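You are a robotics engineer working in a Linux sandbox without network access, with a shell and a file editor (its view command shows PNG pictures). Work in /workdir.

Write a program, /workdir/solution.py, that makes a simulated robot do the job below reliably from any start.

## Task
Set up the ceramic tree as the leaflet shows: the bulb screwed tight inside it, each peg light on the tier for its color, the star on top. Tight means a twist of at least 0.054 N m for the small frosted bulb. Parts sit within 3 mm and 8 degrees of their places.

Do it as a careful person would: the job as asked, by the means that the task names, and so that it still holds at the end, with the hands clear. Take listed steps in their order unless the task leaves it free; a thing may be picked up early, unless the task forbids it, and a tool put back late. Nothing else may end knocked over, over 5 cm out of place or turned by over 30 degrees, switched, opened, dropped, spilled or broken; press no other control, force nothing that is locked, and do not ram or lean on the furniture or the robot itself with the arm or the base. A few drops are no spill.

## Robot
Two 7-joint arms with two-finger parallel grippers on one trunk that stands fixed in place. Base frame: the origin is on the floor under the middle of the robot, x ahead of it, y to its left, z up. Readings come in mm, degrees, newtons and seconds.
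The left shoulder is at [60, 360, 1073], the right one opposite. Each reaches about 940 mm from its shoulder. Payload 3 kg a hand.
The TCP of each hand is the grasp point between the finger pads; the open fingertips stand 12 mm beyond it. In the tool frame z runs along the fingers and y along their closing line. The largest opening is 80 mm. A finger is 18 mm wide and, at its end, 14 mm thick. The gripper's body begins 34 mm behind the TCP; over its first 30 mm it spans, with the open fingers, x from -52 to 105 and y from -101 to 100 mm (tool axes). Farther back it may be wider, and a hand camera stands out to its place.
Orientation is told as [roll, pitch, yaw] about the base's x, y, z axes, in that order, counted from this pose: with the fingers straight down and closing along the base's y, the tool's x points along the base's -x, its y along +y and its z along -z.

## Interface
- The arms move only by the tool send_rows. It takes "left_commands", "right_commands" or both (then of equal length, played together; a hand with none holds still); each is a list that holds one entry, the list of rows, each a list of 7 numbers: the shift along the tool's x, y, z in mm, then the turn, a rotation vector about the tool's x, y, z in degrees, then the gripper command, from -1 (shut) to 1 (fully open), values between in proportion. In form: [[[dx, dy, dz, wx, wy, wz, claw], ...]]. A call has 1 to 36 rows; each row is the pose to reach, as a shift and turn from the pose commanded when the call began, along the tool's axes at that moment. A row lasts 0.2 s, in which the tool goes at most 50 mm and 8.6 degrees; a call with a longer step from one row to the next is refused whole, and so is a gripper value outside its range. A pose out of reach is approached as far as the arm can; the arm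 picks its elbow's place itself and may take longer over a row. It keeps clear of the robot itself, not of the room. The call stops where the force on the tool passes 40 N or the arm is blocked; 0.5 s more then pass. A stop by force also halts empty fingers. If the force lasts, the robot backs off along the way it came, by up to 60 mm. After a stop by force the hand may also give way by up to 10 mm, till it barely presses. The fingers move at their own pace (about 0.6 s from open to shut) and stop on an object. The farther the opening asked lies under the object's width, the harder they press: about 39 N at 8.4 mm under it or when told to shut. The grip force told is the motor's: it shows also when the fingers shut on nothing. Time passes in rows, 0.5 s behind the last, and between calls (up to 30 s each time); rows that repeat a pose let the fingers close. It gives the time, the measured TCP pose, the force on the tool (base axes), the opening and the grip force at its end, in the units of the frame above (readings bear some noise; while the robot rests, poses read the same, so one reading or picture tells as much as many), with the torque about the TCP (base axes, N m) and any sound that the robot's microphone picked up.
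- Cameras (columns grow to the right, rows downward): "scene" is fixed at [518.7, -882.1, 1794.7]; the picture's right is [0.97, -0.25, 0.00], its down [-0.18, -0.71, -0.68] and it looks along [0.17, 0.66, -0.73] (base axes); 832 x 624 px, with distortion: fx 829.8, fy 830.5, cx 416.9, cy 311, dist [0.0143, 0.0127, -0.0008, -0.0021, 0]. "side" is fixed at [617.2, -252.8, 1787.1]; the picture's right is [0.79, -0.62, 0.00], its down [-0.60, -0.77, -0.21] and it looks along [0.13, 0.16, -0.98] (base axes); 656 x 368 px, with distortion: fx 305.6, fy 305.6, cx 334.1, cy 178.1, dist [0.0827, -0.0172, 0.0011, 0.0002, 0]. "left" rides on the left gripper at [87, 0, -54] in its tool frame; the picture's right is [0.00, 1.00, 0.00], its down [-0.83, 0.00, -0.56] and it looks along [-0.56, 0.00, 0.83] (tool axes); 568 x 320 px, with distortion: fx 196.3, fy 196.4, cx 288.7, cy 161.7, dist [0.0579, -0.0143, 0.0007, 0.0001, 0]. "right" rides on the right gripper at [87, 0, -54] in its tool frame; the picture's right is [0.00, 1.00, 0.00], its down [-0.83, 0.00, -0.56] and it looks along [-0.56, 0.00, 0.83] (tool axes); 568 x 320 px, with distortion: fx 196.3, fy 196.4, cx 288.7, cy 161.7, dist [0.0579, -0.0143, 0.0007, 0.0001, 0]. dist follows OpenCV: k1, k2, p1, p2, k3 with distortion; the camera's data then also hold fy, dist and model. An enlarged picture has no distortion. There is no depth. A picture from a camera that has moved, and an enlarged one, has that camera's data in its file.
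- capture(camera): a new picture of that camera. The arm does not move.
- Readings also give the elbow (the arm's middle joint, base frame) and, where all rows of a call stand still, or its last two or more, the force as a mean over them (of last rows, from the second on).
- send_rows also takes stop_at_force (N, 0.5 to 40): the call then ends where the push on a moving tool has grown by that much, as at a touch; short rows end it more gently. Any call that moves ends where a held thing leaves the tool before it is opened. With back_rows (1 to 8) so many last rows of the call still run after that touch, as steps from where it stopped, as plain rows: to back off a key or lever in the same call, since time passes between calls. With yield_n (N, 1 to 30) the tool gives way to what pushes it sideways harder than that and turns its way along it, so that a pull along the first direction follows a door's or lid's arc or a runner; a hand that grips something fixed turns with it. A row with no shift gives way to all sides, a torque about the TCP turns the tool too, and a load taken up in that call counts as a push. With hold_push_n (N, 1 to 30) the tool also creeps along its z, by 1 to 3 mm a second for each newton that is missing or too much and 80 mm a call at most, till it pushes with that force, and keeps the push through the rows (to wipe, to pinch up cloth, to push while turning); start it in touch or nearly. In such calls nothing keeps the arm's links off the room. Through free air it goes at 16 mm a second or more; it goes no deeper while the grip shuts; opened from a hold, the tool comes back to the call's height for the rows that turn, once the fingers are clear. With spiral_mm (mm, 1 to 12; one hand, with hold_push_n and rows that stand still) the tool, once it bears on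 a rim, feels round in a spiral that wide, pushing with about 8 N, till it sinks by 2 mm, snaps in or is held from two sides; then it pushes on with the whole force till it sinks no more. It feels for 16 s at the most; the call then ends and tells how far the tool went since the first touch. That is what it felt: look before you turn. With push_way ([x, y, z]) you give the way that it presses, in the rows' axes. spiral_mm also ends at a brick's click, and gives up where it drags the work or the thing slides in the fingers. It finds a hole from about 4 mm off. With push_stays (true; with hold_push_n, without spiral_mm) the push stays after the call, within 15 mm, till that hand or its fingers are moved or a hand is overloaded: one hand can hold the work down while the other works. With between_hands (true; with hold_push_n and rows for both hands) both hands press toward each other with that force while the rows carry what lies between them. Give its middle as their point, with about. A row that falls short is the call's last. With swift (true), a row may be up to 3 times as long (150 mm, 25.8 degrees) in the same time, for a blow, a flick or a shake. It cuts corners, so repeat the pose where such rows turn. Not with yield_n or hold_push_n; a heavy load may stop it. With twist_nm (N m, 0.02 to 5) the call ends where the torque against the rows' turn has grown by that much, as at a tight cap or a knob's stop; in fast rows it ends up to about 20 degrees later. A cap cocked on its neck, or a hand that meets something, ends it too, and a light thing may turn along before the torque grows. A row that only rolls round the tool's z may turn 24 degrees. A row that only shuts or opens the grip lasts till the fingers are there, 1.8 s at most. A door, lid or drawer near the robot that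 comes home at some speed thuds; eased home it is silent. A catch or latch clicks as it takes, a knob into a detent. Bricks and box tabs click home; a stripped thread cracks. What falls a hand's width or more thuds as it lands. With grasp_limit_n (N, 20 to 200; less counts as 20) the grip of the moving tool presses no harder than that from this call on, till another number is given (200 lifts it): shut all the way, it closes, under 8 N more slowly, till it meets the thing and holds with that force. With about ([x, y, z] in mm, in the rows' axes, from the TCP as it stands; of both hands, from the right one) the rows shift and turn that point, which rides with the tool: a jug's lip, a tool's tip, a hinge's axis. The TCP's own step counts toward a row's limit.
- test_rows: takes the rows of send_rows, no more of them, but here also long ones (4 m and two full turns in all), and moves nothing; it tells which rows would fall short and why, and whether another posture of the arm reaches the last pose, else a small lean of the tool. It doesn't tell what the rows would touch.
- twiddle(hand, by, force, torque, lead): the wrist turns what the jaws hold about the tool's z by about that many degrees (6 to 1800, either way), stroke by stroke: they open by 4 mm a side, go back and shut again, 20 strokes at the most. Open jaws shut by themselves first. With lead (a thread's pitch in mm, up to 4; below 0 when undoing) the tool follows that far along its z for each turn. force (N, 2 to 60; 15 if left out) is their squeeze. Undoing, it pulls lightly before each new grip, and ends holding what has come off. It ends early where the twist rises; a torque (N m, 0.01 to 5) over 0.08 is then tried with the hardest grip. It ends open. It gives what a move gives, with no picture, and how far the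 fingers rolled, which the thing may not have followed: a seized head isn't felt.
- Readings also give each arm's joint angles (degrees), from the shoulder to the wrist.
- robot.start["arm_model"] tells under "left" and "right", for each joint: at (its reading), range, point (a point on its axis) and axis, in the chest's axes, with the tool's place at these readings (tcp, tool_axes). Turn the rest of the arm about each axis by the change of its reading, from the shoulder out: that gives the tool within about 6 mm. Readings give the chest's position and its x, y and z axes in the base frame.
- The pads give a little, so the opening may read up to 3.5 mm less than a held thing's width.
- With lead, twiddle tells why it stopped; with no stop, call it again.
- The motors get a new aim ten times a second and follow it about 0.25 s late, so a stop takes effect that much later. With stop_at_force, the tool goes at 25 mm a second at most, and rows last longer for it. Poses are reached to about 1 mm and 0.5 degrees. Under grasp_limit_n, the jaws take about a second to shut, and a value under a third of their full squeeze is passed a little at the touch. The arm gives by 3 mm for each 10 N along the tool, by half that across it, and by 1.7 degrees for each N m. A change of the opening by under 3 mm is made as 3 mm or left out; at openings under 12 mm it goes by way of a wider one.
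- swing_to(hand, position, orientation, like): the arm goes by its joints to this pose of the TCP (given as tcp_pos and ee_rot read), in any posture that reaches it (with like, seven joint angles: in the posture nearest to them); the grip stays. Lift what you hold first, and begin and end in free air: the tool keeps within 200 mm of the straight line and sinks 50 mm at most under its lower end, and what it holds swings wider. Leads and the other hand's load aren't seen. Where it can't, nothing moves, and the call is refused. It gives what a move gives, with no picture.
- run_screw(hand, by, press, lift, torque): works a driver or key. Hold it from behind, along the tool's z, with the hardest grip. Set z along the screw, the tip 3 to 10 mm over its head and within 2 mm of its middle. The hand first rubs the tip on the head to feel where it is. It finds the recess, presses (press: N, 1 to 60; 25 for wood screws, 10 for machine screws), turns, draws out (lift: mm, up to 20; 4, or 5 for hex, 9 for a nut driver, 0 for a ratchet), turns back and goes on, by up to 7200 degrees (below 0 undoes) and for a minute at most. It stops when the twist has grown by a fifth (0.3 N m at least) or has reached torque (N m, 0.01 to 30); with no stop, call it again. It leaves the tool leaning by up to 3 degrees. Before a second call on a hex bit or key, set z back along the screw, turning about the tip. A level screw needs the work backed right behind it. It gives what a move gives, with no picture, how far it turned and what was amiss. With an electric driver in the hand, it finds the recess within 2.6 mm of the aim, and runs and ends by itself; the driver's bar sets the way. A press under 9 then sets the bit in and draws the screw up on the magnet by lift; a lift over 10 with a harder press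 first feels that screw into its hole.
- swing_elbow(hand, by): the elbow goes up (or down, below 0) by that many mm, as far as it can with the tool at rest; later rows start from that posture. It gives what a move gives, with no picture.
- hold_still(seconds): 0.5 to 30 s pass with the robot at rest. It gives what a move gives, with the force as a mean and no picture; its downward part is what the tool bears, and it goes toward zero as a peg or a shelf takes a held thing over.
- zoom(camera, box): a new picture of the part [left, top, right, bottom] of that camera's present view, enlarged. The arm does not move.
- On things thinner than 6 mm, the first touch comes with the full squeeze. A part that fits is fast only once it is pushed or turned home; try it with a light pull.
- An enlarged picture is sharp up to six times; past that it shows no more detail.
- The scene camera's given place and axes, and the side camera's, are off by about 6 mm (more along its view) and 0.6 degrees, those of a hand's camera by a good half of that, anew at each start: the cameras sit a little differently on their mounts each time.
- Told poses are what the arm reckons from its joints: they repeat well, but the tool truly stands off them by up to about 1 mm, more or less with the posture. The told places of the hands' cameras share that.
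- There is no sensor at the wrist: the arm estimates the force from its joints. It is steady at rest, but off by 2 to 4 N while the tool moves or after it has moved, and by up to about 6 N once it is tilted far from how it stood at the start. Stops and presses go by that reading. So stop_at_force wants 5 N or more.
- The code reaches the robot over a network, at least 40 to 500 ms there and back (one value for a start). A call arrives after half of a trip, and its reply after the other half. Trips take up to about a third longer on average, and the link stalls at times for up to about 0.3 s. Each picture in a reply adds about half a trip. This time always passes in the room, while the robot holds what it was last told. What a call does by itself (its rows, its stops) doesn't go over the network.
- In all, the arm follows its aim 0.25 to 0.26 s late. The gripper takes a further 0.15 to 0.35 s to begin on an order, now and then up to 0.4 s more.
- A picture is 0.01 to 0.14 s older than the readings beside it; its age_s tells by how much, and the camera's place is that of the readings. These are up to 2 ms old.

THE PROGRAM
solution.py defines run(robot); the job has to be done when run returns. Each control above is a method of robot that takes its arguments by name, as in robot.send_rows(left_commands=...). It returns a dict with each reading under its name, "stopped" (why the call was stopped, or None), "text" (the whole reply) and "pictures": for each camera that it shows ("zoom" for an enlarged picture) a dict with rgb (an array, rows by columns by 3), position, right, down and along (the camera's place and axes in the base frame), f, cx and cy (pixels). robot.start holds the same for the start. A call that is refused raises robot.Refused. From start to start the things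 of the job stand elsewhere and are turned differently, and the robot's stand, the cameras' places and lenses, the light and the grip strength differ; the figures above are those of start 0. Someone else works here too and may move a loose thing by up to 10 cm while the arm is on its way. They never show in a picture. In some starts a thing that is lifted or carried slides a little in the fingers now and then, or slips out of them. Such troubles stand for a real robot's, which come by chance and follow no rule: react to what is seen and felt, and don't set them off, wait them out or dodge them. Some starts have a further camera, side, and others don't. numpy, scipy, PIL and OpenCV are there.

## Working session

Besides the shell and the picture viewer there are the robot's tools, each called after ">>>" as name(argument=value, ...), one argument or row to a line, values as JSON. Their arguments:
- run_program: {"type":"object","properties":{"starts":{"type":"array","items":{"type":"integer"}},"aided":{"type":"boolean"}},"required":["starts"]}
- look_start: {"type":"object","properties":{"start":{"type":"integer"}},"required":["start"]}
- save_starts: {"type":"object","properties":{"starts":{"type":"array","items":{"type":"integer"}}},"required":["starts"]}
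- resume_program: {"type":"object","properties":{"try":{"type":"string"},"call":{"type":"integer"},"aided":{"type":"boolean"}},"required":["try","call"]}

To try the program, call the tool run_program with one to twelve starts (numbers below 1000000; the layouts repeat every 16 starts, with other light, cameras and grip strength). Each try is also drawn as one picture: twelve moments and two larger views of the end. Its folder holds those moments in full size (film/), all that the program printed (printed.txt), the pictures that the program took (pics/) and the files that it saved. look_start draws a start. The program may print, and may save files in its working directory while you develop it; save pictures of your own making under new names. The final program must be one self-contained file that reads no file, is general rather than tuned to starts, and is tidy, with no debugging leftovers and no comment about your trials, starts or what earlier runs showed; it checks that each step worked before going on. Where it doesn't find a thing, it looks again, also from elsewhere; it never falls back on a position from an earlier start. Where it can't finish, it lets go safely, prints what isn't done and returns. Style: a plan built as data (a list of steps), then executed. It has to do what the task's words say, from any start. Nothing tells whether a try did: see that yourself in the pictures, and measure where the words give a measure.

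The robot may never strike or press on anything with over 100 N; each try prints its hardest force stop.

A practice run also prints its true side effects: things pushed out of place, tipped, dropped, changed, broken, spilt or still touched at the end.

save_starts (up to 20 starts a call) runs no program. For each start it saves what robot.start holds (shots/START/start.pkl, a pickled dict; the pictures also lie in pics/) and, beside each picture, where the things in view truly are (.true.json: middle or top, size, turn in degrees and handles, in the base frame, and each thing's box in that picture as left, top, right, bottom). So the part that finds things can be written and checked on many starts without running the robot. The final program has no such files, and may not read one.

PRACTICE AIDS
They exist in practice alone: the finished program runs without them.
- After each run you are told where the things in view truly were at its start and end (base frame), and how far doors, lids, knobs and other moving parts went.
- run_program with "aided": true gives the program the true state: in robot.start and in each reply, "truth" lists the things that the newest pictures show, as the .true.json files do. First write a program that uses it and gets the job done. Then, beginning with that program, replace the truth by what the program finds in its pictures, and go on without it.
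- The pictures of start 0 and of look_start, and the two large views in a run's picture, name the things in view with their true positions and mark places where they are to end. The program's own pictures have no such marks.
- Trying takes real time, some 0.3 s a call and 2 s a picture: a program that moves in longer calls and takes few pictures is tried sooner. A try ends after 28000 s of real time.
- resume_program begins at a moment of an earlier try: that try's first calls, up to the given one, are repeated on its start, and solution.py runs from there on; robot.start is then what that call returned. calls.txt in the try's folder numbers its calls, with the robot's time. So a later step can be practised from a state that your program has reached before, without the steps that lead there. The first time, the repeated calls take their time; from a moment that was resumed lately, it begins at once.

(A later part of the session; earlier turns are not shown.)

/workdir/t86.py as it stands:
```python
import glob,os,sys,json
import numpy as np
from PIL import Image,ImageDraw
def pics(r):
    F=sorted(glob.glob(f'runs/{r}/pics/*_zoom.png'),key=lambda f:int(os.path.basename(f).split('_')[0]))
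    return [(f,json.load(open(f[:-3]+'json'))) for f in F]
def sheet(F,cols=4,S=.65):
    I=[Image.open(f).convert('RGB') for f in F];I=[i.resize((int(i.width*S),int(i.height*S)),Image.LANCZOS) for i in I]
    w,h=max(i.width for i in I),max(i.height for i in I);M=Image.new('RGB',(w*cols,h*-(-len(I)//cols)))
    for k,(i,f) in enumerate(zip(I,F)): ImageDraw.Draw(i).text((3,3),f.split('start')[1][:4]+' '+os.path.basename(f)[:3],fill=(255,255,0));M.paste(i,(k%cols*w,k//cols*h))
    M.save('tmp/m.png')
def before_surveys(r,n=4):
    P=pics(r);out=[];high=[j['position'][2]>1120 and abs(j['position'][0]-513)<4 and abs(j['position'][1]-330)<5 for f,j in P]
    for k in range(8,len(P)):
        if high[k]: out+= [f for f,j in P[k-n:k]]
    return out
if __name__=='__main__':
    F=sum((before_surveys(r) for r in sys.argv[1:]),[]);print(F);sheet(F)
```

>>> run_program(
  starts=[6032,6034,6036,6037,6040,6041,6042,6044,6045,6046,6047,6051],
)

```text
start 6032: the program ran to its end; ended at 1077 s after 523 calls; force stops 0; side effects: none; picture: runs/044_start6032/film.png
truly, at the start (base frame, mm): white tree stand middle [854.0, 13.0, 774.0], turned 37.0 degrees; green ceramic tree middle [774.0, 255.0, 857.0], turned -95.0 degrees; red peg light middle [592.0, -281.0, 769.0], turned 43.0 degrees; red peg light middle [748.0, -351.0, 769.0], turned -145.0 degrees; red peg light middle [851.0, -75.0, 756.0], turned -147.0 degrees; red peg light middle [719.0, -204.0, 780.0], turned 178.0 degrees; red peg light middle [840.0, -322.0, 769.0], turned 21.0 degrees; yellow peg light middle [587.0, -190.0, 769.0], turned 150.0 degrees; yellow peg light middle [769.0, -206.0, 780.0], turned 178.0 degrees; yellow peg light middle [681.0, -65.0, 769.0], turned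 -172.0 degrees; yellow peg light middle [717.0, -254.0, 780.0], turned 178.0 degrees; blue peg light middle [661.0, -21.0, 769.0], turned 113.0 degrees; blue peg light middle [573.0, -105.0, 756.0], turned -122.0 degrees; blue peg light middle [767.0, -256.0, 780.0], turned 178.0 degrees; gold tree star middle [622.0, 222.0, 791.0], turned -95.0 degrees; small frosted bulb middle [637.0, 363.0, 770.0], turned 170.0 degrees
truly, at the end (base frame, mm): white tree stand middle [671.0, 50.0, 774.0], turned -74.0 degrees; green ceramic tree middle [669.0, 51.0, 882.0], turned -105.0 degrees; red peg light middle [720.0, -10.0, 830.0], turned 61.0 degrees; red peg light middle [595.0, 70.0, 830.0], turned -174.0 degrees; red peg light middle [743.0, 79.0, 830.0], turned -114.0 degrees; red peg light middle [629.0, -15.0, 830.0], turned -162.0 degrees; red peg light middle [666.0, 128.0, 830.0], turned -147.0 degrees; yellow peg light middle [700.0, 1.0, 876.0], turned -45.0 degrees; yellow peg light middle [621.0, 21.0, 876.0], turned 104.0 degrees; yellow peg light middle [721.0, 80.0, 876.0], turned -23.0 degrees; yellow peg light middle [641.0, 100.0, 876.0], turned 87.0 degrees; blue peg light middle [698.0, 78.0, 920.0], turned -6.0 degrees; blue peg light middle [681.0, 13.0, 920.0], turned -66.0 degrees; blue peg light middle [633.0, 61.0, 920.0], turned 103.0 degrees; gold tree star middle [670.0, 51.0, 999.0], turned -104.0 degrees; small frosted bulb middle [671.0, 50.0, 811.0], turned 3.0 degrees
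The tree is set up.

start 6034: the program ran to its end; ended at 915 s after 488 calls; force stops 0; side effects: none; picture: runs/044_start6034/film.png
truly, at the start (base frame, mm): white tree stand middle [873.0, 47.0, 774.0], turned -17.0 degrees; green ceramic tree middle [745.0, 286.0, 857.0], turned -78.0 degrees; red peg light middle [836.0, -261.0, 769.0], turned 83.0 degrees; red peg light middle [764.0, -17.0, 769.0], turned -102.0 degrees; red peg light middle [577.0, -229.0, 769.0], turned 66.0 degrees; red peg light middle [746.0, -168.0, 780.0], turned -179.0 degrees; red peg light middle [616.0, 2.0, 769.0], turned -13.0 degrees; yellow peg light middle [616.0, -153.0, 769.0], turned 53.0 degrees; yellow peg light middle [796.0, -167.0, 780.0], turned -179.0 degrees; yellow peg light middle [663.0, -55.0, 756.0], turned 6.0 degrees; yellow peg light middle [747.0, -218.0, 780.0], turned -179.0 degrees; blue peg light middle [598.0, -82.0, 769.0], turned 178.0 degrees; blue peg light middle [600.0, 117.0, 769.0], turned -108.0 degrees; blue peg light middle [797.0, -217.0, 780.0], turned -179.0 degrees; gold tree star middle [627.0, 239.0, 791.0], turned -84.0 degrees; small frosted bulb middle [569.0, 188.0, 761.0], turned -118.0 degrees
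truly, at the end (base frame, mm): white tree stand middle [711.0, 79.0, 774.0], turned -17.0 degrees; green ceramic tree middle [711.0, 80.0, 882.0], turned -107.0 degrees; red peg light middle [786.0, 105.0, 830.0], turned -167.0 degrees; red peg light middle [667.0, 16.0, 830.0], turned -123.0 degrees; red peg light middle [710.0, 158.0, 830.0], turned 66.0 degrees; red peg light middle [758.0, 18.0, 830.0], turned -156.0 degrees; red peg light middle [637.0, 103.0, 830.0], turned -16.0 degrees; yellow peg light middle [763.0, 107.0, 876.0], turned 157.0 degrees; yellow peg light middle [739.0, 29.0, 876.0], turned -69.0 degrees; yellow peg light middle [685.0, 131.0, 876.0], turned 135.0 degrees; yellow peg light middle [661.0, 53.0, 876.0], turned 134.0 degrees; blue peg light middle [741.0, 106.0, 920.0], turned 55.0 degrees; blue peg light middle [675.0, 91.0, 920.0], turned -140.0 degrees; blue peg light middle [720.0, 42.0, 920.0], turned -165.0 degrees; gold tree star middle [712.0, 80.0, 999.0], turned -107.0 degrees; small frosted bulb middle [711.0, 79.0, 811.0], turned 174.0 degrees
The tree is set up.

start 6036: the program ran to its end; ended at 1225 s after 582 calls; force stops 0; side effects: none; picture: runs/044_start6036/film.png
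truly, at the start (base frame, mm): white tree stand middle [859.0, -18.0, 774.0], turned 38.0 degrees; green ceramic tree middle [750.0, 213.0, 857.0], turned -96.0 degrees; red peg light middle [559.0, 12.0, 769.0], turned -152.0 degrees; red peg light middle [809.0, -326.0, 769.0], turned -18.0 degrees; red peg light middle [927.0, -136.0, 769.0], turned -62.0 degrees; red peg light middle [725.0, -220.0, 780.0], turned 180.0 degrees; red peg light middle [754.0, -368.0, 769.0], turned 53.0 degrees; yellow peg light middle [740.0, -64.0, 769.0], turned -132.0 degrees; yellow peg light middle [775.0, -220.0, 780.0], turned 180.0 degrees; yellow peg light middle [783.0, -365.0, 769.0], turned 122.0 degrees; yellow peg light middle [725.0, -270.0, 780.0], turned 180.0 degrees; blue peg light middle [621.0, -225.0, 769.0], turned -63.0 degrees; blue peg light middle [599.0, -266.0, 769.0], turned 178.0 degrees; blue peg light middle [775.0, -270.0, 780.0], turned 180.0 degrees; gold tree star middle [597.0, 183.0, 791.0], turned -96.0 degrees; small frosted bulb middle [559.0, 317.0, 761.0], turned -135.0 degrees
truly, at the end (base frame, mm): white tree stand middle [671.0, 20.0, 774.0], turned 31.0 degrees; green ceramic tree middle [670.0, 19.0, 882.0], turned -60.0 degrees; red peg light middle [604.0, -19.0, 830.0], turned -92.0 degrees; red peg light middle [749.0, 11.0, 830.0], turned 68.0 degrees; red peg light middle [614.0, 72.0, 830.0], turned -94.0 degrees; red peg light middle [687.0, -57.0, 830.0], turned -131.0 degrees; red peg light middle [703.0, 91.0, 830.0], turned 4.0 degrees; yellow peg light middle [615.0, 34.0, 876.0], turned 112.0 degrees; yellow peg light middle [686.0, 75.0, 876.0], turned 90.0 degrees; yellow peg light middle [657.0, -37.0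, 876.0], turned -24.0 degrees; yellow peg light middle [727.0, 4.0, 876.0], turned -105.0 degrees; blue peg light middle [671.0, 58.0, 920.0], turned -109.0 degrees; blue peg light middle [637.0, 0.0, 920.0], turned 132.0 degrees; blue peg light middle [705.0, 0.0, 920.0], turned -149.0 degrees; gold tree star middle [671.0, 19.0, 999.0], turned -60.0 degrees; small frosted bulb middle [671.0, 20.0, 811.0], turned 117.0 degrees
Could not set the red pegs into their tier: the red part slipped out of the fingers.
The tree is set up.

start 6037: the program ran to its end; ended at 1015 s after 515 calls; force stops 0; side effects: none; picture: runs/044_start6037/film.png
truly, at the start (base frame, mm): white tree stand middle [820.0, 117.0, 774.0], turned 165.0 degrees; green ceramic tree middle [781.0, 361.0, 857.0], turned 3.0 degrees; red peg light middle [872.0, -47.0, 769.0], turned -28.0 degrees; red peg light middle [886.0, -77.0, 769.0], turned 19.0 degrees; red peg light middle [614.0, -217.0, 769.0], turned 109.0 degrees; red peg light middle [725.0, -120.0, 780.0], turned 180.0 degrees; red peg light middle [623.0, 143.0, 769.0], turned 80.0 degrees; yellow peg light middle [667.0, 69.0, 769.0], turned -135.0 degrees; yellow peg light middle [775.0, -120.0, 780.0], turned 180.0 degrees; yellow peg light middle [580.0, -113.0, 769.0], turned -132.0 degrees; yellow peg light middle [725.0, -170.0, 780.0], turned -180.0 degrees; blue peg light middle [692.0, -223.0, 769.0], turned -127.0 degrees; blue peg light middle [620.0, 76.0, 769.0], turned 33.0 degrees; blue peg light middle [775.0, -170.0, 780.0], turned -180.0 degrees; gold tree star middle [668.0, 319.0, 791.0], turned -86.0 degrees; small frosted bulb middle [769.0, 240.0, 761.0], turned 45.0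 degrees
truly, at the end (base frame, mm): white tree stand middle [773.0, 116.0, 774.0], turned 126.0 degrees; green ceramic tree middle [774.0, 117.0, 882.0], turned -175.0 degrees; red peg light middle [733.0, 49.0, 830.0], turned -35.0 degrees; red peg light middle [698.0, 134.0, 830.0], turned -17.0 degrees; red peg light middle [825.0, 57.0, 830.0], turned -67.0 degrees; red peg light middle [767.0, 194.0, 830.0], turned 43.0 degrees; red peg light middle [846.0, 146.0, 830.0], turned -78.0 degrees; yellow peg light middle [730.0, 153.0, 876.0], turned -175.0 degrees; yellow peg light middle [737.0, 72.0, 876.0], turned 140.0 degrees; yellow peg light middle [818.0, 79.0, 876.0], turned -82.0 degrees; yellow peg light middle [811.0, 160.0, 876.0], turned 110.0 degrees; blue peg light middle [771.0, 155.0, 920.0], turned -152.0 degrees; blue peg light middle [742.0, 94.0, 920.0], turned 54.0 degrees; blue peg light middle [809.0, 100.0, 920.0], turned -100.0 degrees; gold tree star middle [774.0, 116.0, 999.0], turned 5.0 degrees; small frosted bulb middle [773.0, 116.0, 811.0], turned -89.0 degrees
The tree is set up.

start 6040: the program ran to its end; ended at 910 s after 481 calls; force stops 0; side effects: none; picture: runs/044_start6040/film.png
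truly, at the start (base frame, mm): white tree stand middle [856.0, -1.0, 774.0], turned 4.0 degrees; green ceramic tree middle [775.0, 211.0, 857.0], turned -96.0 degrees; red peg light middle [614.0, -68.0, 769.0], turned 115.0 degrees; red peg light middle [768.0, -98.0, 769.0], turned 8.0 degrees; red peg light middle [640.0, -153.0, 769.0], turned -114.0 degrees; red peg light middle [730.0, -214.0, 780.0], turned -180.0 degrees; red peg light middle [726.0, -72.0, 769.0], turned 53.0 degrees; yellow peg light middle [580.0, -290.0, 769.0], turned -95.0 degrees; yellow peg light middle [780.0, -213.0, 780.0], turned -180.0 degrees; yellow peg light middle [647.0, -306.0, 769.0], turned -95.0 degrees; yellow peg light middle [730.0, -264.0, 780.0], turned -180.0 degrees; blue peg light middle [552.0, -117.0, 769.0], turned 53.0 degrees; blue peg light middle [651.0, 22.0, 769.0], turned -177.0 degrees; blue peg light middle [780.0, -263.0, 780.0], turned -180.0 degrees; gold tree star middle [622.0, 181.0, 791.0], turned -96.0 degrees; small frosted bulb middle [649.0, 127.0, 770.0], turned 15.0 degrees
truly, at the end (base frame, mm): white tree stand middle [710.0, -2.0, 774.0], turned 25.0 degrees; green ceramic tree middle [710.0, 0.0, 882.0], turned 145.0 degrees; red peg light middle [754.0, 63.0, 830.0], turned -38.0 degrees; red peg light middle [636.0, -27.0, 830.0], turned -78.0 degrees; red peg light middle [784.0, -24.0, 830.0], turned 63.0 degrees; red peg light middle [711.0, -79.0, 830.0], turned 168.0 degrees; red peg light middle [662.0, 60.0, 830.0], turned 16.0 degrees; yellow peg light middle [766.0, 9.0, 876.0], turned 170.0 degrees; yellow peg light middle [653.0, -12.0, 876.0], turned 160.0 degrees; yellow peg light middle [700.0, 55.0, 876.0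], turned 126.0 degrees; yellow peg light middle [720.0, -58.0, 876.0], turned 177.0 degrees; blue peg light middle [671.0, 2.0, 920.0], turned -41.0 degrees; blue peg light middle [732.0, 30.0, 920.0], turned 103.0 degrees; blue peg light middle [726.0, -37.0, 920.0], turned 163.0 degrees; gold tree star middle [709.0, -1.0, 999.0], turned -35.0 degrees; small frosted bulb middle [710.0, -2.0, 811.0], turned 75.0 degrees
The tree is set up.

start 6041: the program ran to its end; ended at 1167 s after 510 calls; force stops 0; side effects: none; picture: runs/044_start6041/film.png
truly, at the start (base frame, mm): white tree stand middle [865.0, -87.0, 774.0], turned -93.0 degrees; green ceramic tree middle [781.0, 161.0, 857.0], turned 84.0 degrees; red peg light middle [746.0, -202.0, 769.0], turned -140.0 degrees; red peg light middle [758.0, -204.0, 756.0], turned -13.0 degrees; red peg light middle [623.0, -375.0, 769.0], turned 60.0 degrees; red peg light middle [725.0, -320.0, 780.0], turned 180.0 degrees; red peg light middle [610.0, -201.0, 769.0], turned 60.0 degrees; yellow peg light middle [682.0, -54.0, 769.0], turned 110.0 degrees; yellow peg light middle [775.0, -320.0, 780.0], turned 180.0 degrees; yellow peg light middle [644.0, -118.0, 769.0], turned -42.0 degrees; yellow peg light middle [725.0, -370.0, 780.0], turned 180.0 degrees; blue peg light middle [760.0, -20.0, 769.0], turned 69.0 degrees; blue peg light middle [558.0, -156.0, 769.0], turned -35.0 degrees; blue peg light middle [775.0, -370.0, 780.0], turned 180.0 degrees; gold tree star middle [664.0, 131.0, 791.0], turned -97.0 degrees; small frosted bulb middle [685.0, 346.0, 761.0], turned -108.0 degrees
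truly, at the end (base frame, mm): white tree stand middle [634.0, -6.0, 774.0], turned -75.0 degrees; green ceramic tree middle [634.0, -6.0, 882.0], turned -164.0 degrees; red peg light middle [607.0, -81.0, 830.0], turned 42.0 degrees; red peg light middle [556.0, -5.0, 830.0], turned -137.0 degrees; red peg light middle [613.0, 67.0, 830.0], turned -73.0 degrees; red peg light middle [695.0, -56.0, 830.0], turned -37.0 degrees; red peg light middle [699.0, 36.0, 830.0], turned -170.0 degrees; yellow peg light middle [662.0, 43.0, 876.0], turned -100.0 degrees; yellow peg light middle [605.0, -58.0, 876.0], turned -151.0 degrees; yellow peg light middle [584.0, 21.0, 876.0], turned -153.0 degrees; yellow peg light middle [684.0, -36.0, 876.0], turned -133.0 degrees; blue peg light middle [623.0, 30.0, 920.0], turned 98.0 degrees; blue peg light middle [606.0, -36.0, 920.0], turned -80.0 degrees; blue peg light middle [672.0, -17.0, 920.0], turned -118.0 degrees; gold tree star middle [634.0, -8.0, 999.0], turned -164.0 degrees; small frosted bulb middle [634.0, -6.0, 811.0], turned 138.0 degrees
The tree is set up.

start 6042: the program ran to its end; ended at 894 s after 490 calls; force stops 0; side effects: none; picture: runs/044_start6042/film.png
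truly, at the start (base frame, mm): white tree stand middle [842.0, 88.0, 774.0], turned -177.0 degrees; green ceramic tree middle [758.0, 373.0, 857.0], turned -69.0 degrees; red peg light middle [619.0, 33.0, 769.0], turned 11.0 degrees; red peg light middle [584.0, -206.0, 769.0], turned -72.0 degrees; red peg light middle [607.0, -1.0, 769.0], turned 115.0 degrees; red peg light middle [715.0, -113.0, 780.0], turned 178.0 degrees; red peg light middle [565.0, 141.0, 769.0], turned 4.0 degrees; yellow peg light middle [622.0, -243.0, 769.0], turned 26.0 degrees; yellow peg light middle [765.0, -115.0, 780.0], turned 178.0 degrees; yellow peg light middle [679.0, 93.0, 769.0], turned -157.0 degrees; yellow peg light middle [713.0, -163.0, 780.0], turned 178.0 degrees; blue peg light middle [713.0, 35.0, 769.0], turned -58.0 degrees; blue peg light middle [565.0, 27.0, 769.0], turned 67.0 degrees; blue peg light middle [763.0, -165.0, 780.0], turned 178.0 degrees; gold tree star middle [680.0, 259.0, 791.0], turned -68.0 degrees; small frosted bulb middle [590.0, 361.0, 762.0], turned -164.0 degrees
truly, at the end (base frame, mm): white tree stand middle [711.0, 94.0, 774.0], turned 130.0 degrees; green ceramic tree middle [713.0, 95.0, 882.0], turned 130.0 degrees; red peg light middle [683.0, 166.0, 830.0], turned -132.0 degrees; red peg light middle [634.0, 89.0, 830.0], turned -174.0 degrees; red peg light middle [772.0, 144.0, 830.0], turned -86.0 degrees; red peg light middle [693.0, 18.0, 830.0], turned -77.0 degrees; red peg light middle [778.0, 53.0, 830.0], turned -140.0 degrees; yellow peg light middle [706.0, 37.0, 876.0], turned 22.0 degrees; yellow peg light middle [654.0, 99.0, 876.0], turned 99.0 degrees; yellow peg light middle [717.0, 152.0, 876.0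], turned 93.0 degrees; yellow peg light middle [769.0, 89.0, 876.0], turned 37.0 degrees; blue peg light middle [719.0, 56.0, 920.0], turned -63.0 degrees; blue peg light middle [676.0, 108.0, 920.0], turned 48.0 degrees; blue peg light middle [742.0, 119.0, 920.0], turned 68.0 degrees; gold tree star middle [712.0, 94.0, 999.0], turned -51.0 degrees; small frosted bulb middle [711.0, 94.0, 811.0], turned -91.0 degrees
The tree is set up.

start 6044: the program ran to its end; ended at 779 s after 440 calls; force stops 0; side effects: none; picture: runs/044_start6044/film.png
truly, at the start (base frame, mm): white tree stand middle [829.0, 50.0, 774.0], turned -72.0 degrees; green ceramic tree middle [751.0, 294.0, 857.0], turned -112.0 degrees; red peg light middle [656.0, -67.0, 769.0], turned -98.0 degrees; red peg light middle [639.0, 77.0, 769.0], turned -30.0 degrees; red peg light middle [586.0, -156.0, 769.0], turned 67.0 degrees; red peg light middle [725.0, -170.0, 780.0], turned 180.0 degrees; red peg light middle [675.0, 101.0, 769.0], turned 8.0 degrees; yellow peg light middle [561.0, -126.0, 769.0], turned -128.0 degrees; yellow peg light middle [775.0, -170.0, 780.0], turned 180.0 degrees; yellow peg light middle [669.0, 28.0, 769.0], turned 88.0 degrees; yellow peg light middle [725.0, -220.0, 780.0], turned -180.0 degrees; blue peg light middle [676.0, -13.0, 769.0], turned -37.0 degrees; blue peg light middle [617.0, -78.0, 769.0], turned 139.0 degrees; blue peg light middle [775.0, -220.0, 780.0], turned -180.0 degrees; gold tree star middle [619.0, 298.0, 791.0], turned -110.0 degrees; small frosted bulb middle [593.0, 427.0, 761.0], turned 162.0 degrees
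truly, at the end (base frame, mm): white tree stand middle [771.0, 79.0, 774.0], turned -103.0 degrees; green ceramic tree middle [772.0, 79.0, 882.0], turned 107.0 degrees; red peg light middle [845.0, 101.0, 830.0], turned 129.0 degrees; red peg light middle [697.0, 104.0, 830.0], turned -85.0 degrees; red peg light middle [724.0, 16.0, 830.0], turned 38.0 degrees; red peg light middle [816.0, 15.0, 830.0], turned -10.0 degrees; red peg light middle [772.0, 156.0, 830.0], turned -105.0 degrees; yellow peg light middle [798.0, 130.0, 876.0], turned -132.0 degrees; yellow peg light middle [744.0, 27.0, 876.0], turned 160.0 degrees; yellow peg light middle [720.0, 105.0, 876.0], turned 59.0 degrees; yellow peg light middle [822.0, 52.0, 876.0], turned 32.0 degrees; blue peg light middle [742.0, 105.0, 920.0], turned -140.0 degrees; blue peg light middle [808.0, 90.0, 920.0], turned 37.0 degrees; blue peg light middle [762.0, 41.0, 920.0], turned -163.0 degrees; gold tree star middle [771.0, 79.0, 999.0], turned -73.0 degrees; small frosted bulb middle [771.0, 79.0, 811.0], turned -70.0 degrees
The tree is set up.

start 6045: the program ran to its end; ended at 1081 s after 506 calls; force stops 0; side effects: none; picture: runs/044_start6045/film.png
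truly, at the start (base frame, mm): white tree stand middle [856.0, 62.0, 774.0], turned 0.0 degrees; green ceramic tree middle [748.0, 315.0, 857.0], turned -162.0 degrees; red peg light middle [650.0, 144.0, 769.0], turned 121.0 degrees; red peg light middle [710.0, -23.0, 769.0], turned 53.0 degrees; red peg light middle [676.0, -299.0, 769.0], turned 159.0 degrees; red peg light middle [733.0, -157.0, 780.0], turned -175.0 degrees; red peg light middle [608.0, -154.0, 769.0], turned -169.0 degrees; yellow peg light middle [660.0, 66.0, 769.0], turned -15.0 degrees; yellow peg light middle [783.0, -153.0, 780.0], turned -175.0 degrees; yellow peg light middle [717.0, 90.0, 769.0], turned -101.0 degrees; yellow peg light middle [737.0, -207.0, 780.0], turned -175.0 degrees; blue peg light middle [646.0, 22.0, 769.0], turned 150.0 degrees; blue peg light middle [669.0, -38.0, 769.0], turned -106.0 degrees; blue peg light middle [787.0, -203.0, 780.0], turned -175.0 degrees; gold tree star middle [608.0, 278.0, 791.0], turned -93.0 degrees; small frosted bulb middle [703.0, 171.0, 761.0], turned -174.0 degrees
truly, at the end (base frame, mm): white tree stand middle [770.0, 81.0, 774.0], turned -19.0 degrees; green ceramic tree middle [768.0, 82.0, 882.0], turned -135.0 degrees; red peg light middle [699.0, 46.0, 830.0], turned 141.0 degrees; red peg light middle [781.0, 4.0, 830.0], turned 99.0 degrees; red peg light middle [846.0, 68.0, 830.0], turned -83.0 degrees; red peg light middle [713.0, 136.0, 830.0], turned -176.0 degrees; red peg light middle [804.0, 150.0, 830.0], turned 127.0 degrees; yellow peg light middle [827.0, 80.0, 876.0], turned 119.0 degrees; yellow peg light middle [711.0, 81.0, 876.0], turned 111.0 degrees; yellow peg light middle [768.0, 23.0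, 876.0], turned 64.0 degrees; yellow peg light middle [769.0, 138.0, 876.0], turned 124.0 degrees; blue peg light middle [741.0, 108.0, 920.0], turned 30.0 degrees; blue peg light middle [807.0, 91.0, 920.0], turned 88.0 degrees; blue peg light middle [758.0, 43.0, 920.0], turned -161.0 degrees; gold tree star middle [769.0, 81.0, 999.0], turned -136.0 degrees; small frosted bulb middle [770.0, 81.0, 811.0], turned 9.0 degrees
Could not look closely at the parts that lie: the bulb part is not where it was.
The tree is set up.

start 6046: the program ran to its end; ended at 1072 s after 518 calls; force stops 0; side effects: none; picture: runs/044_start6046/film.png
truly, at the start (base frame, mm): white tree stand middle [854.0, 28.0, 774.0], turned 90.0 degrees; green ceramic tree middle [738.0, 301.0, 857.0], turned 11.0 degrees; red peg light middle [898.0, -121.0, 769.0], turned -150.0 degrees; red peg light middle [708.0, 17.0, 769.0], turned -13.0 degrees; red peg light middle [716.0, -53.0, 769.0], turned -14.0 degrees; red peg light middle [725.0, -170.0, 780.0], turned 180.0 degrees; red peg light middle [758.0, 115.0, 769.0], turned -179.0 degrees; yellow peg light middle [701.0, 85.0, 769.0], turned 36.0 degrees; yellow peg light middle [775.0, -170.0, 780.0], turned 180.0 degrees; yellow peg light middle [826.0, 128.0, 769.0], turned 84.0 degrees; yellow peg light middle [725.0, -220.0, 780.0], turned -180.0 degrees; blue peg light middle [568.0, 55.0, 769.0], turned 44.0 degrees; blue peg light middle [674.0, -48.0, 769.0], turned 168.0 degrees; blue peg light middle [775.0, -220.0, 780.0], turned -180.0 degrees; gold tree star middle [600.0, 223.0, 791.0], turned -91.0 degrees; small frosted bulb middle [592.0, 97.0, 761.0], turned -114.0 degrees
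truly, at the end (base frame, mm): white tree stand middle [742.0, 64.0, 774.0], turned 93.0 degrees; green ceramic tree middle [741.0, 63.0, 882.0], turned 4.0 degrees; red peg light middle [816.0, 45.0, 830.0], turned -28.0 degrees; red peg light middle [746.0, -14.0, 830.0], turned 53.0 degrees; red peg light middle [669.0, 35.0, 830.0], turned -81.0 degrees; red peg light middle [691.0, 124.0, 830.0], turned 166.0 degrees; red peg light middle [782.0, 130.0, 830.0], turned 132.0 degrees; yellow peg light middle [698.0, 102.0, 876.0], turned 114.0 degrees; yellow peg light middle [784.0, 26.0, 876.0], turned -108.0 degrees; yellow peg light middle [779.0, 107.0, 876.0], turned -78.0 degrees; yellow peg light middle [703.0, 20.0, 876.0], turned -101.0 degrees; blue peg light middle [773.0, 85.0, 920.0], turned -42.0 degrees; blue peg light middle [706.0, 81.0, 920.0], turned 81.0 degrees; blue peg light middle [743.0, 25.0, 920.0], turned 141.0 degrees; gold tree star middle [741.0, 64.0, 999.0], turned 3.0 degrees; small frosted bulb middle [742.0, 64.0, 811.0], turned 156.0 degrees
The tree is set up.

start 6047: the program ran to its end; ended at 1172 s after 579 calls; force stops 0; side effects: none; picture: runs/044_start6047/film.png
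truly, at the start (base frame, mm): white tree stand middle [863.0, 14.0, 774.0], turned 144.0 degrees; green ceramic tree middle [763.0, 254.0, 857.0], turned -83.0 degrees; red peg light middle [579.0, 75.0, 769.0], turned -168.0 degrees; red peg light middle [740.0, 49.0, 769.0], turned 25.0 degrees; red peg light middle [672.0, -93.0, 769.0], turned 73.0 degrees; red peg light middle [725.0, -220.0, 780.0], turned 180.0 degrees; red peg light middle [640.0, -78.0, 756.0], turned -152.0 degrees; yellow peg light middle [706.0, 40.0, 769.0], turned 6.0 degrees; yellow peg light middle [775.0, -220.0, 780.0], turned 180.0 degrees; yellow peg light middle [679.0, -57.0, 769.0], turned -83.0 degrees; yellow peg light middle [725.0, -270.0, 780.0], turned 180.0 degrees; blue peg light middle [651.0, -56.0, 769.0], turned -47.0 degrees; blue peg light middle [776.0, -118.0, 769.0], turned -57.0 degrees; blue peg light middle [775.0, -270.0, 780.0], turned 180.0 degrees; gold tree star middle [621.0, 193.0, 791.0], turned -83.0 degrees; small frosted bulb middle [567.0, 237.0, 761.0], turned 156.0 degrees
truly, at the end (base frame, mm): white tree stand middle [731.0, 41.0, 774.0], turned 95.0 degrees; green ceramic tree middle [732.0, 41.0, 882.0], turned 125.0 degrees; red peg light middle [793.0, -6.0, 830.0], turned 66.0 degrees; red peg light middle [708.0, 115.0, 830.0], turned -100.0 degrees; red peg light middle [653.0, 42.0, 830.0], turned -2.0 degrees; red peg light middle [795.0, 86.0, 830.0], turned 69.0 degrees; red peg light middle [706.0, -33.0, 830.0], turned 82.0 degrees; yellow peg light middle [741.0, 98.0, 876.0], turned -18.0 degrees; yellow peg light middle [721.0, -17.0, 876.0], turned 163.0 degrees; yellow peg light middle [788.0, 31.0, 876.0],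 turned 41.0 degrees; yellow peg light middle [674.0, 50.0, 876.0], turned 139.0 degrees; blue peg light middle [763.0, 63.0, 920.0], turned -146.0 degrees; blue peg light middle [696.0, 57.0, 920.0], turned 172.0 degrees; blue peg light middle [734.0, 2.0, 920.0], turned -97.0 degrees; gold tree star middle [731.0, 40.0, 999.0], turned -55.0 degrees; small frosted bulb middle [731.0, 41.0, 811.0], turned 112.0 degrees
Could not set the blue pegs into their tier: the blue part is not where it was.
The tree is set up.

start 6051: the program ran to its end; ended at 930 s after 474 calls; force stops 0; side effects: none; picture: runs/044_start6051/film.png
truly, at the start (base frame, mm): white tree stand middle [848.0, 74.0, 774.0], turned -133.0 degrees; green ceramic tree middle [782.0, 289.0, 857.0], turned -102.0 degrees; red peg light middle [647.0, -208.0, 769.0], turned 59.0 degrees; red peg light middle [819.0, -268.0, 769.0], turned 103.0 degrees; red peg light middle [656.0, 4.0, 769.0], turned -15.0 degrees; red peg light middle [725.0, -120.0, 780.0], turned 180.0 degrees; red peg light middle [645.0, -256.0, 769.0], turned -9.0 degrees; yellow peg light middle [719.0, 99.0, 769.0], turned 109.0 degrees; yellow peg light middle [775.0, -120.0, 780.0], turned 180.0 degrees; yellow peg light middle [562.0, 82.0, 769.0], turned 164.0 degrees; yellow peg light middle [725.0, -170.0, 780.0], turned -180.0 degrees; blue peg light middle [577.0, -110.0, 769.0], turned 147.0 degrees; blue peg light middle [603.0, 21.0, 769.0], turned -71.0 degrees; blue peg light middle [775.0, -170.0, 780.0], turned -180.0 degrees; gold tree star middle [619.0, 281.0, 791.0], turned -89.0 degrees; small frosted bulb middle [616.0, 197.0, 761.0], turned -66.0 degrees
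truly, at the end (base frame, mm): white tree stand middle [703.0, 116.0, 774.0], turned 146.0 degrees; green ceramic tree middle [704.0, 116.0, 882.0], turned 116.0 degrees; red peg light middle [773.0, 150.0, 830.0], turned -157.0 degrees; red peg light middle [667.0, 46.0, 830.0], turned 98.0 degrees; red peg light middle [626.0, 129.0, 830.0], turned -106.0 degrees; red peg light middle [692.0, 193.0, 830.0], turned 84.0 degrees; red peg light middle [758.0, 59.0, 830.0], turned -176.0 degrees; yellow peg light middle [684.0, 61.0, 876.0], turned 97.0 degrees; yellow peg light middle [722.0, 170.0, 876.0], turned 86.0 degrees; yellow peg light middle [649.0, 134.0, 876.0], turned 144.0 degrees; yellow peg light middle [758.0, 97.0, 876.0], turned 40.0 degrees; blue peg light middle [738.0, 133.0, 920.0], turned 68.0 degrees; blue peg light middle [671.0, 137.0, 920.0], turned -106.0 degrees; blue peg light middle [700.0, 77.0, 920.0], turned -170.0 degrees; gold tree star middle [703.0, 116.0, 999.0], turned -63.0 degrees; small frosted bulb middle [703.0, 116.0, 811.0], turned -90.0 degrees
The tree is set up.
```

```bash
cd /workdir && cmp solution.py runs/044_start6051/solution.py && cmp solution.py tmp/sol_044_clean.py && echo "final = tried build"; python3 -c "
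from t86 import *
F=[]
for r in ('044_start6036','044_start6045','044_start6047'):
    B=before_surveys(r,3);P=[f for f,j in pics(r)];print(r,B)
    k=P.index(B[-1]);F+=B[-3:]+P[k+7:k+10]
sheet(F,cols=6,S=.48)"
```

```text
final = tried build
044_start6036 ['runs/044_start6036/pics/231_zoom.png', 'runs/044_start6036/pics/234_zoom.png', 'runs/044_start6036/pics/236_zoom.png']
044_start6045 ['runs/044_start6045/pics/061_zoom.png', 'runs/044_start6045/pics/076_zoom.png', 'runs/044_start6045/pics/079_zoom.png']
044_start6047 ['runs/044_start6047/pics/480_zoom.png', 'runs/044_start6047/pics/486_zoom.png', 'runs/044_start6047/pics/488_zoom.png']
```

View /workdir/tmp/m.png

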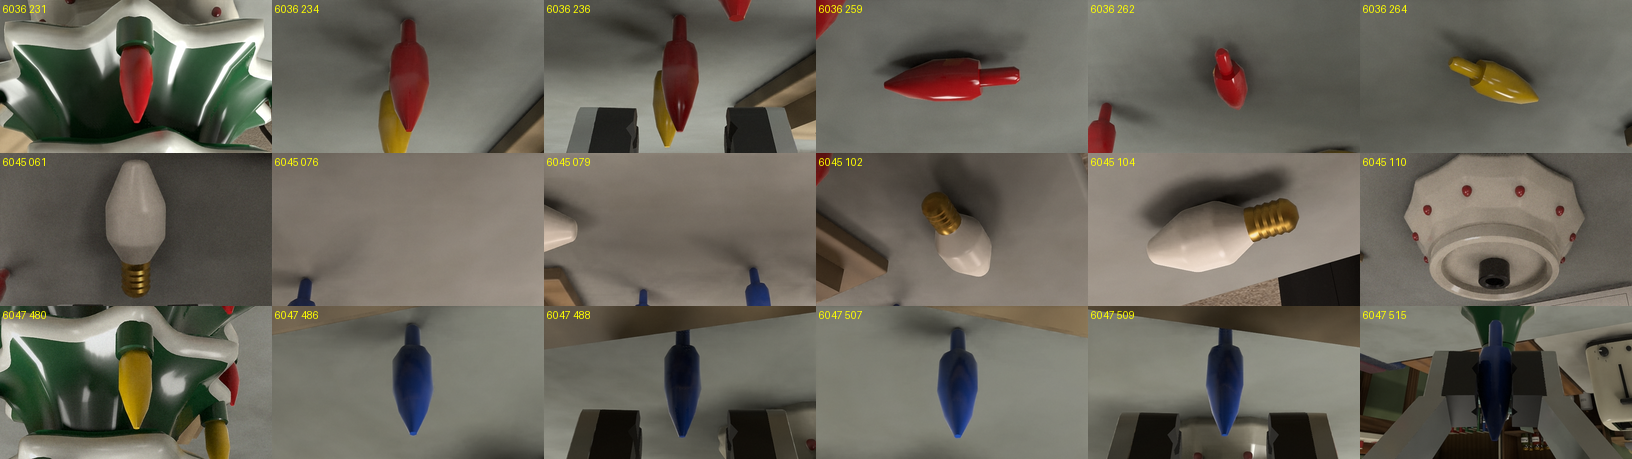

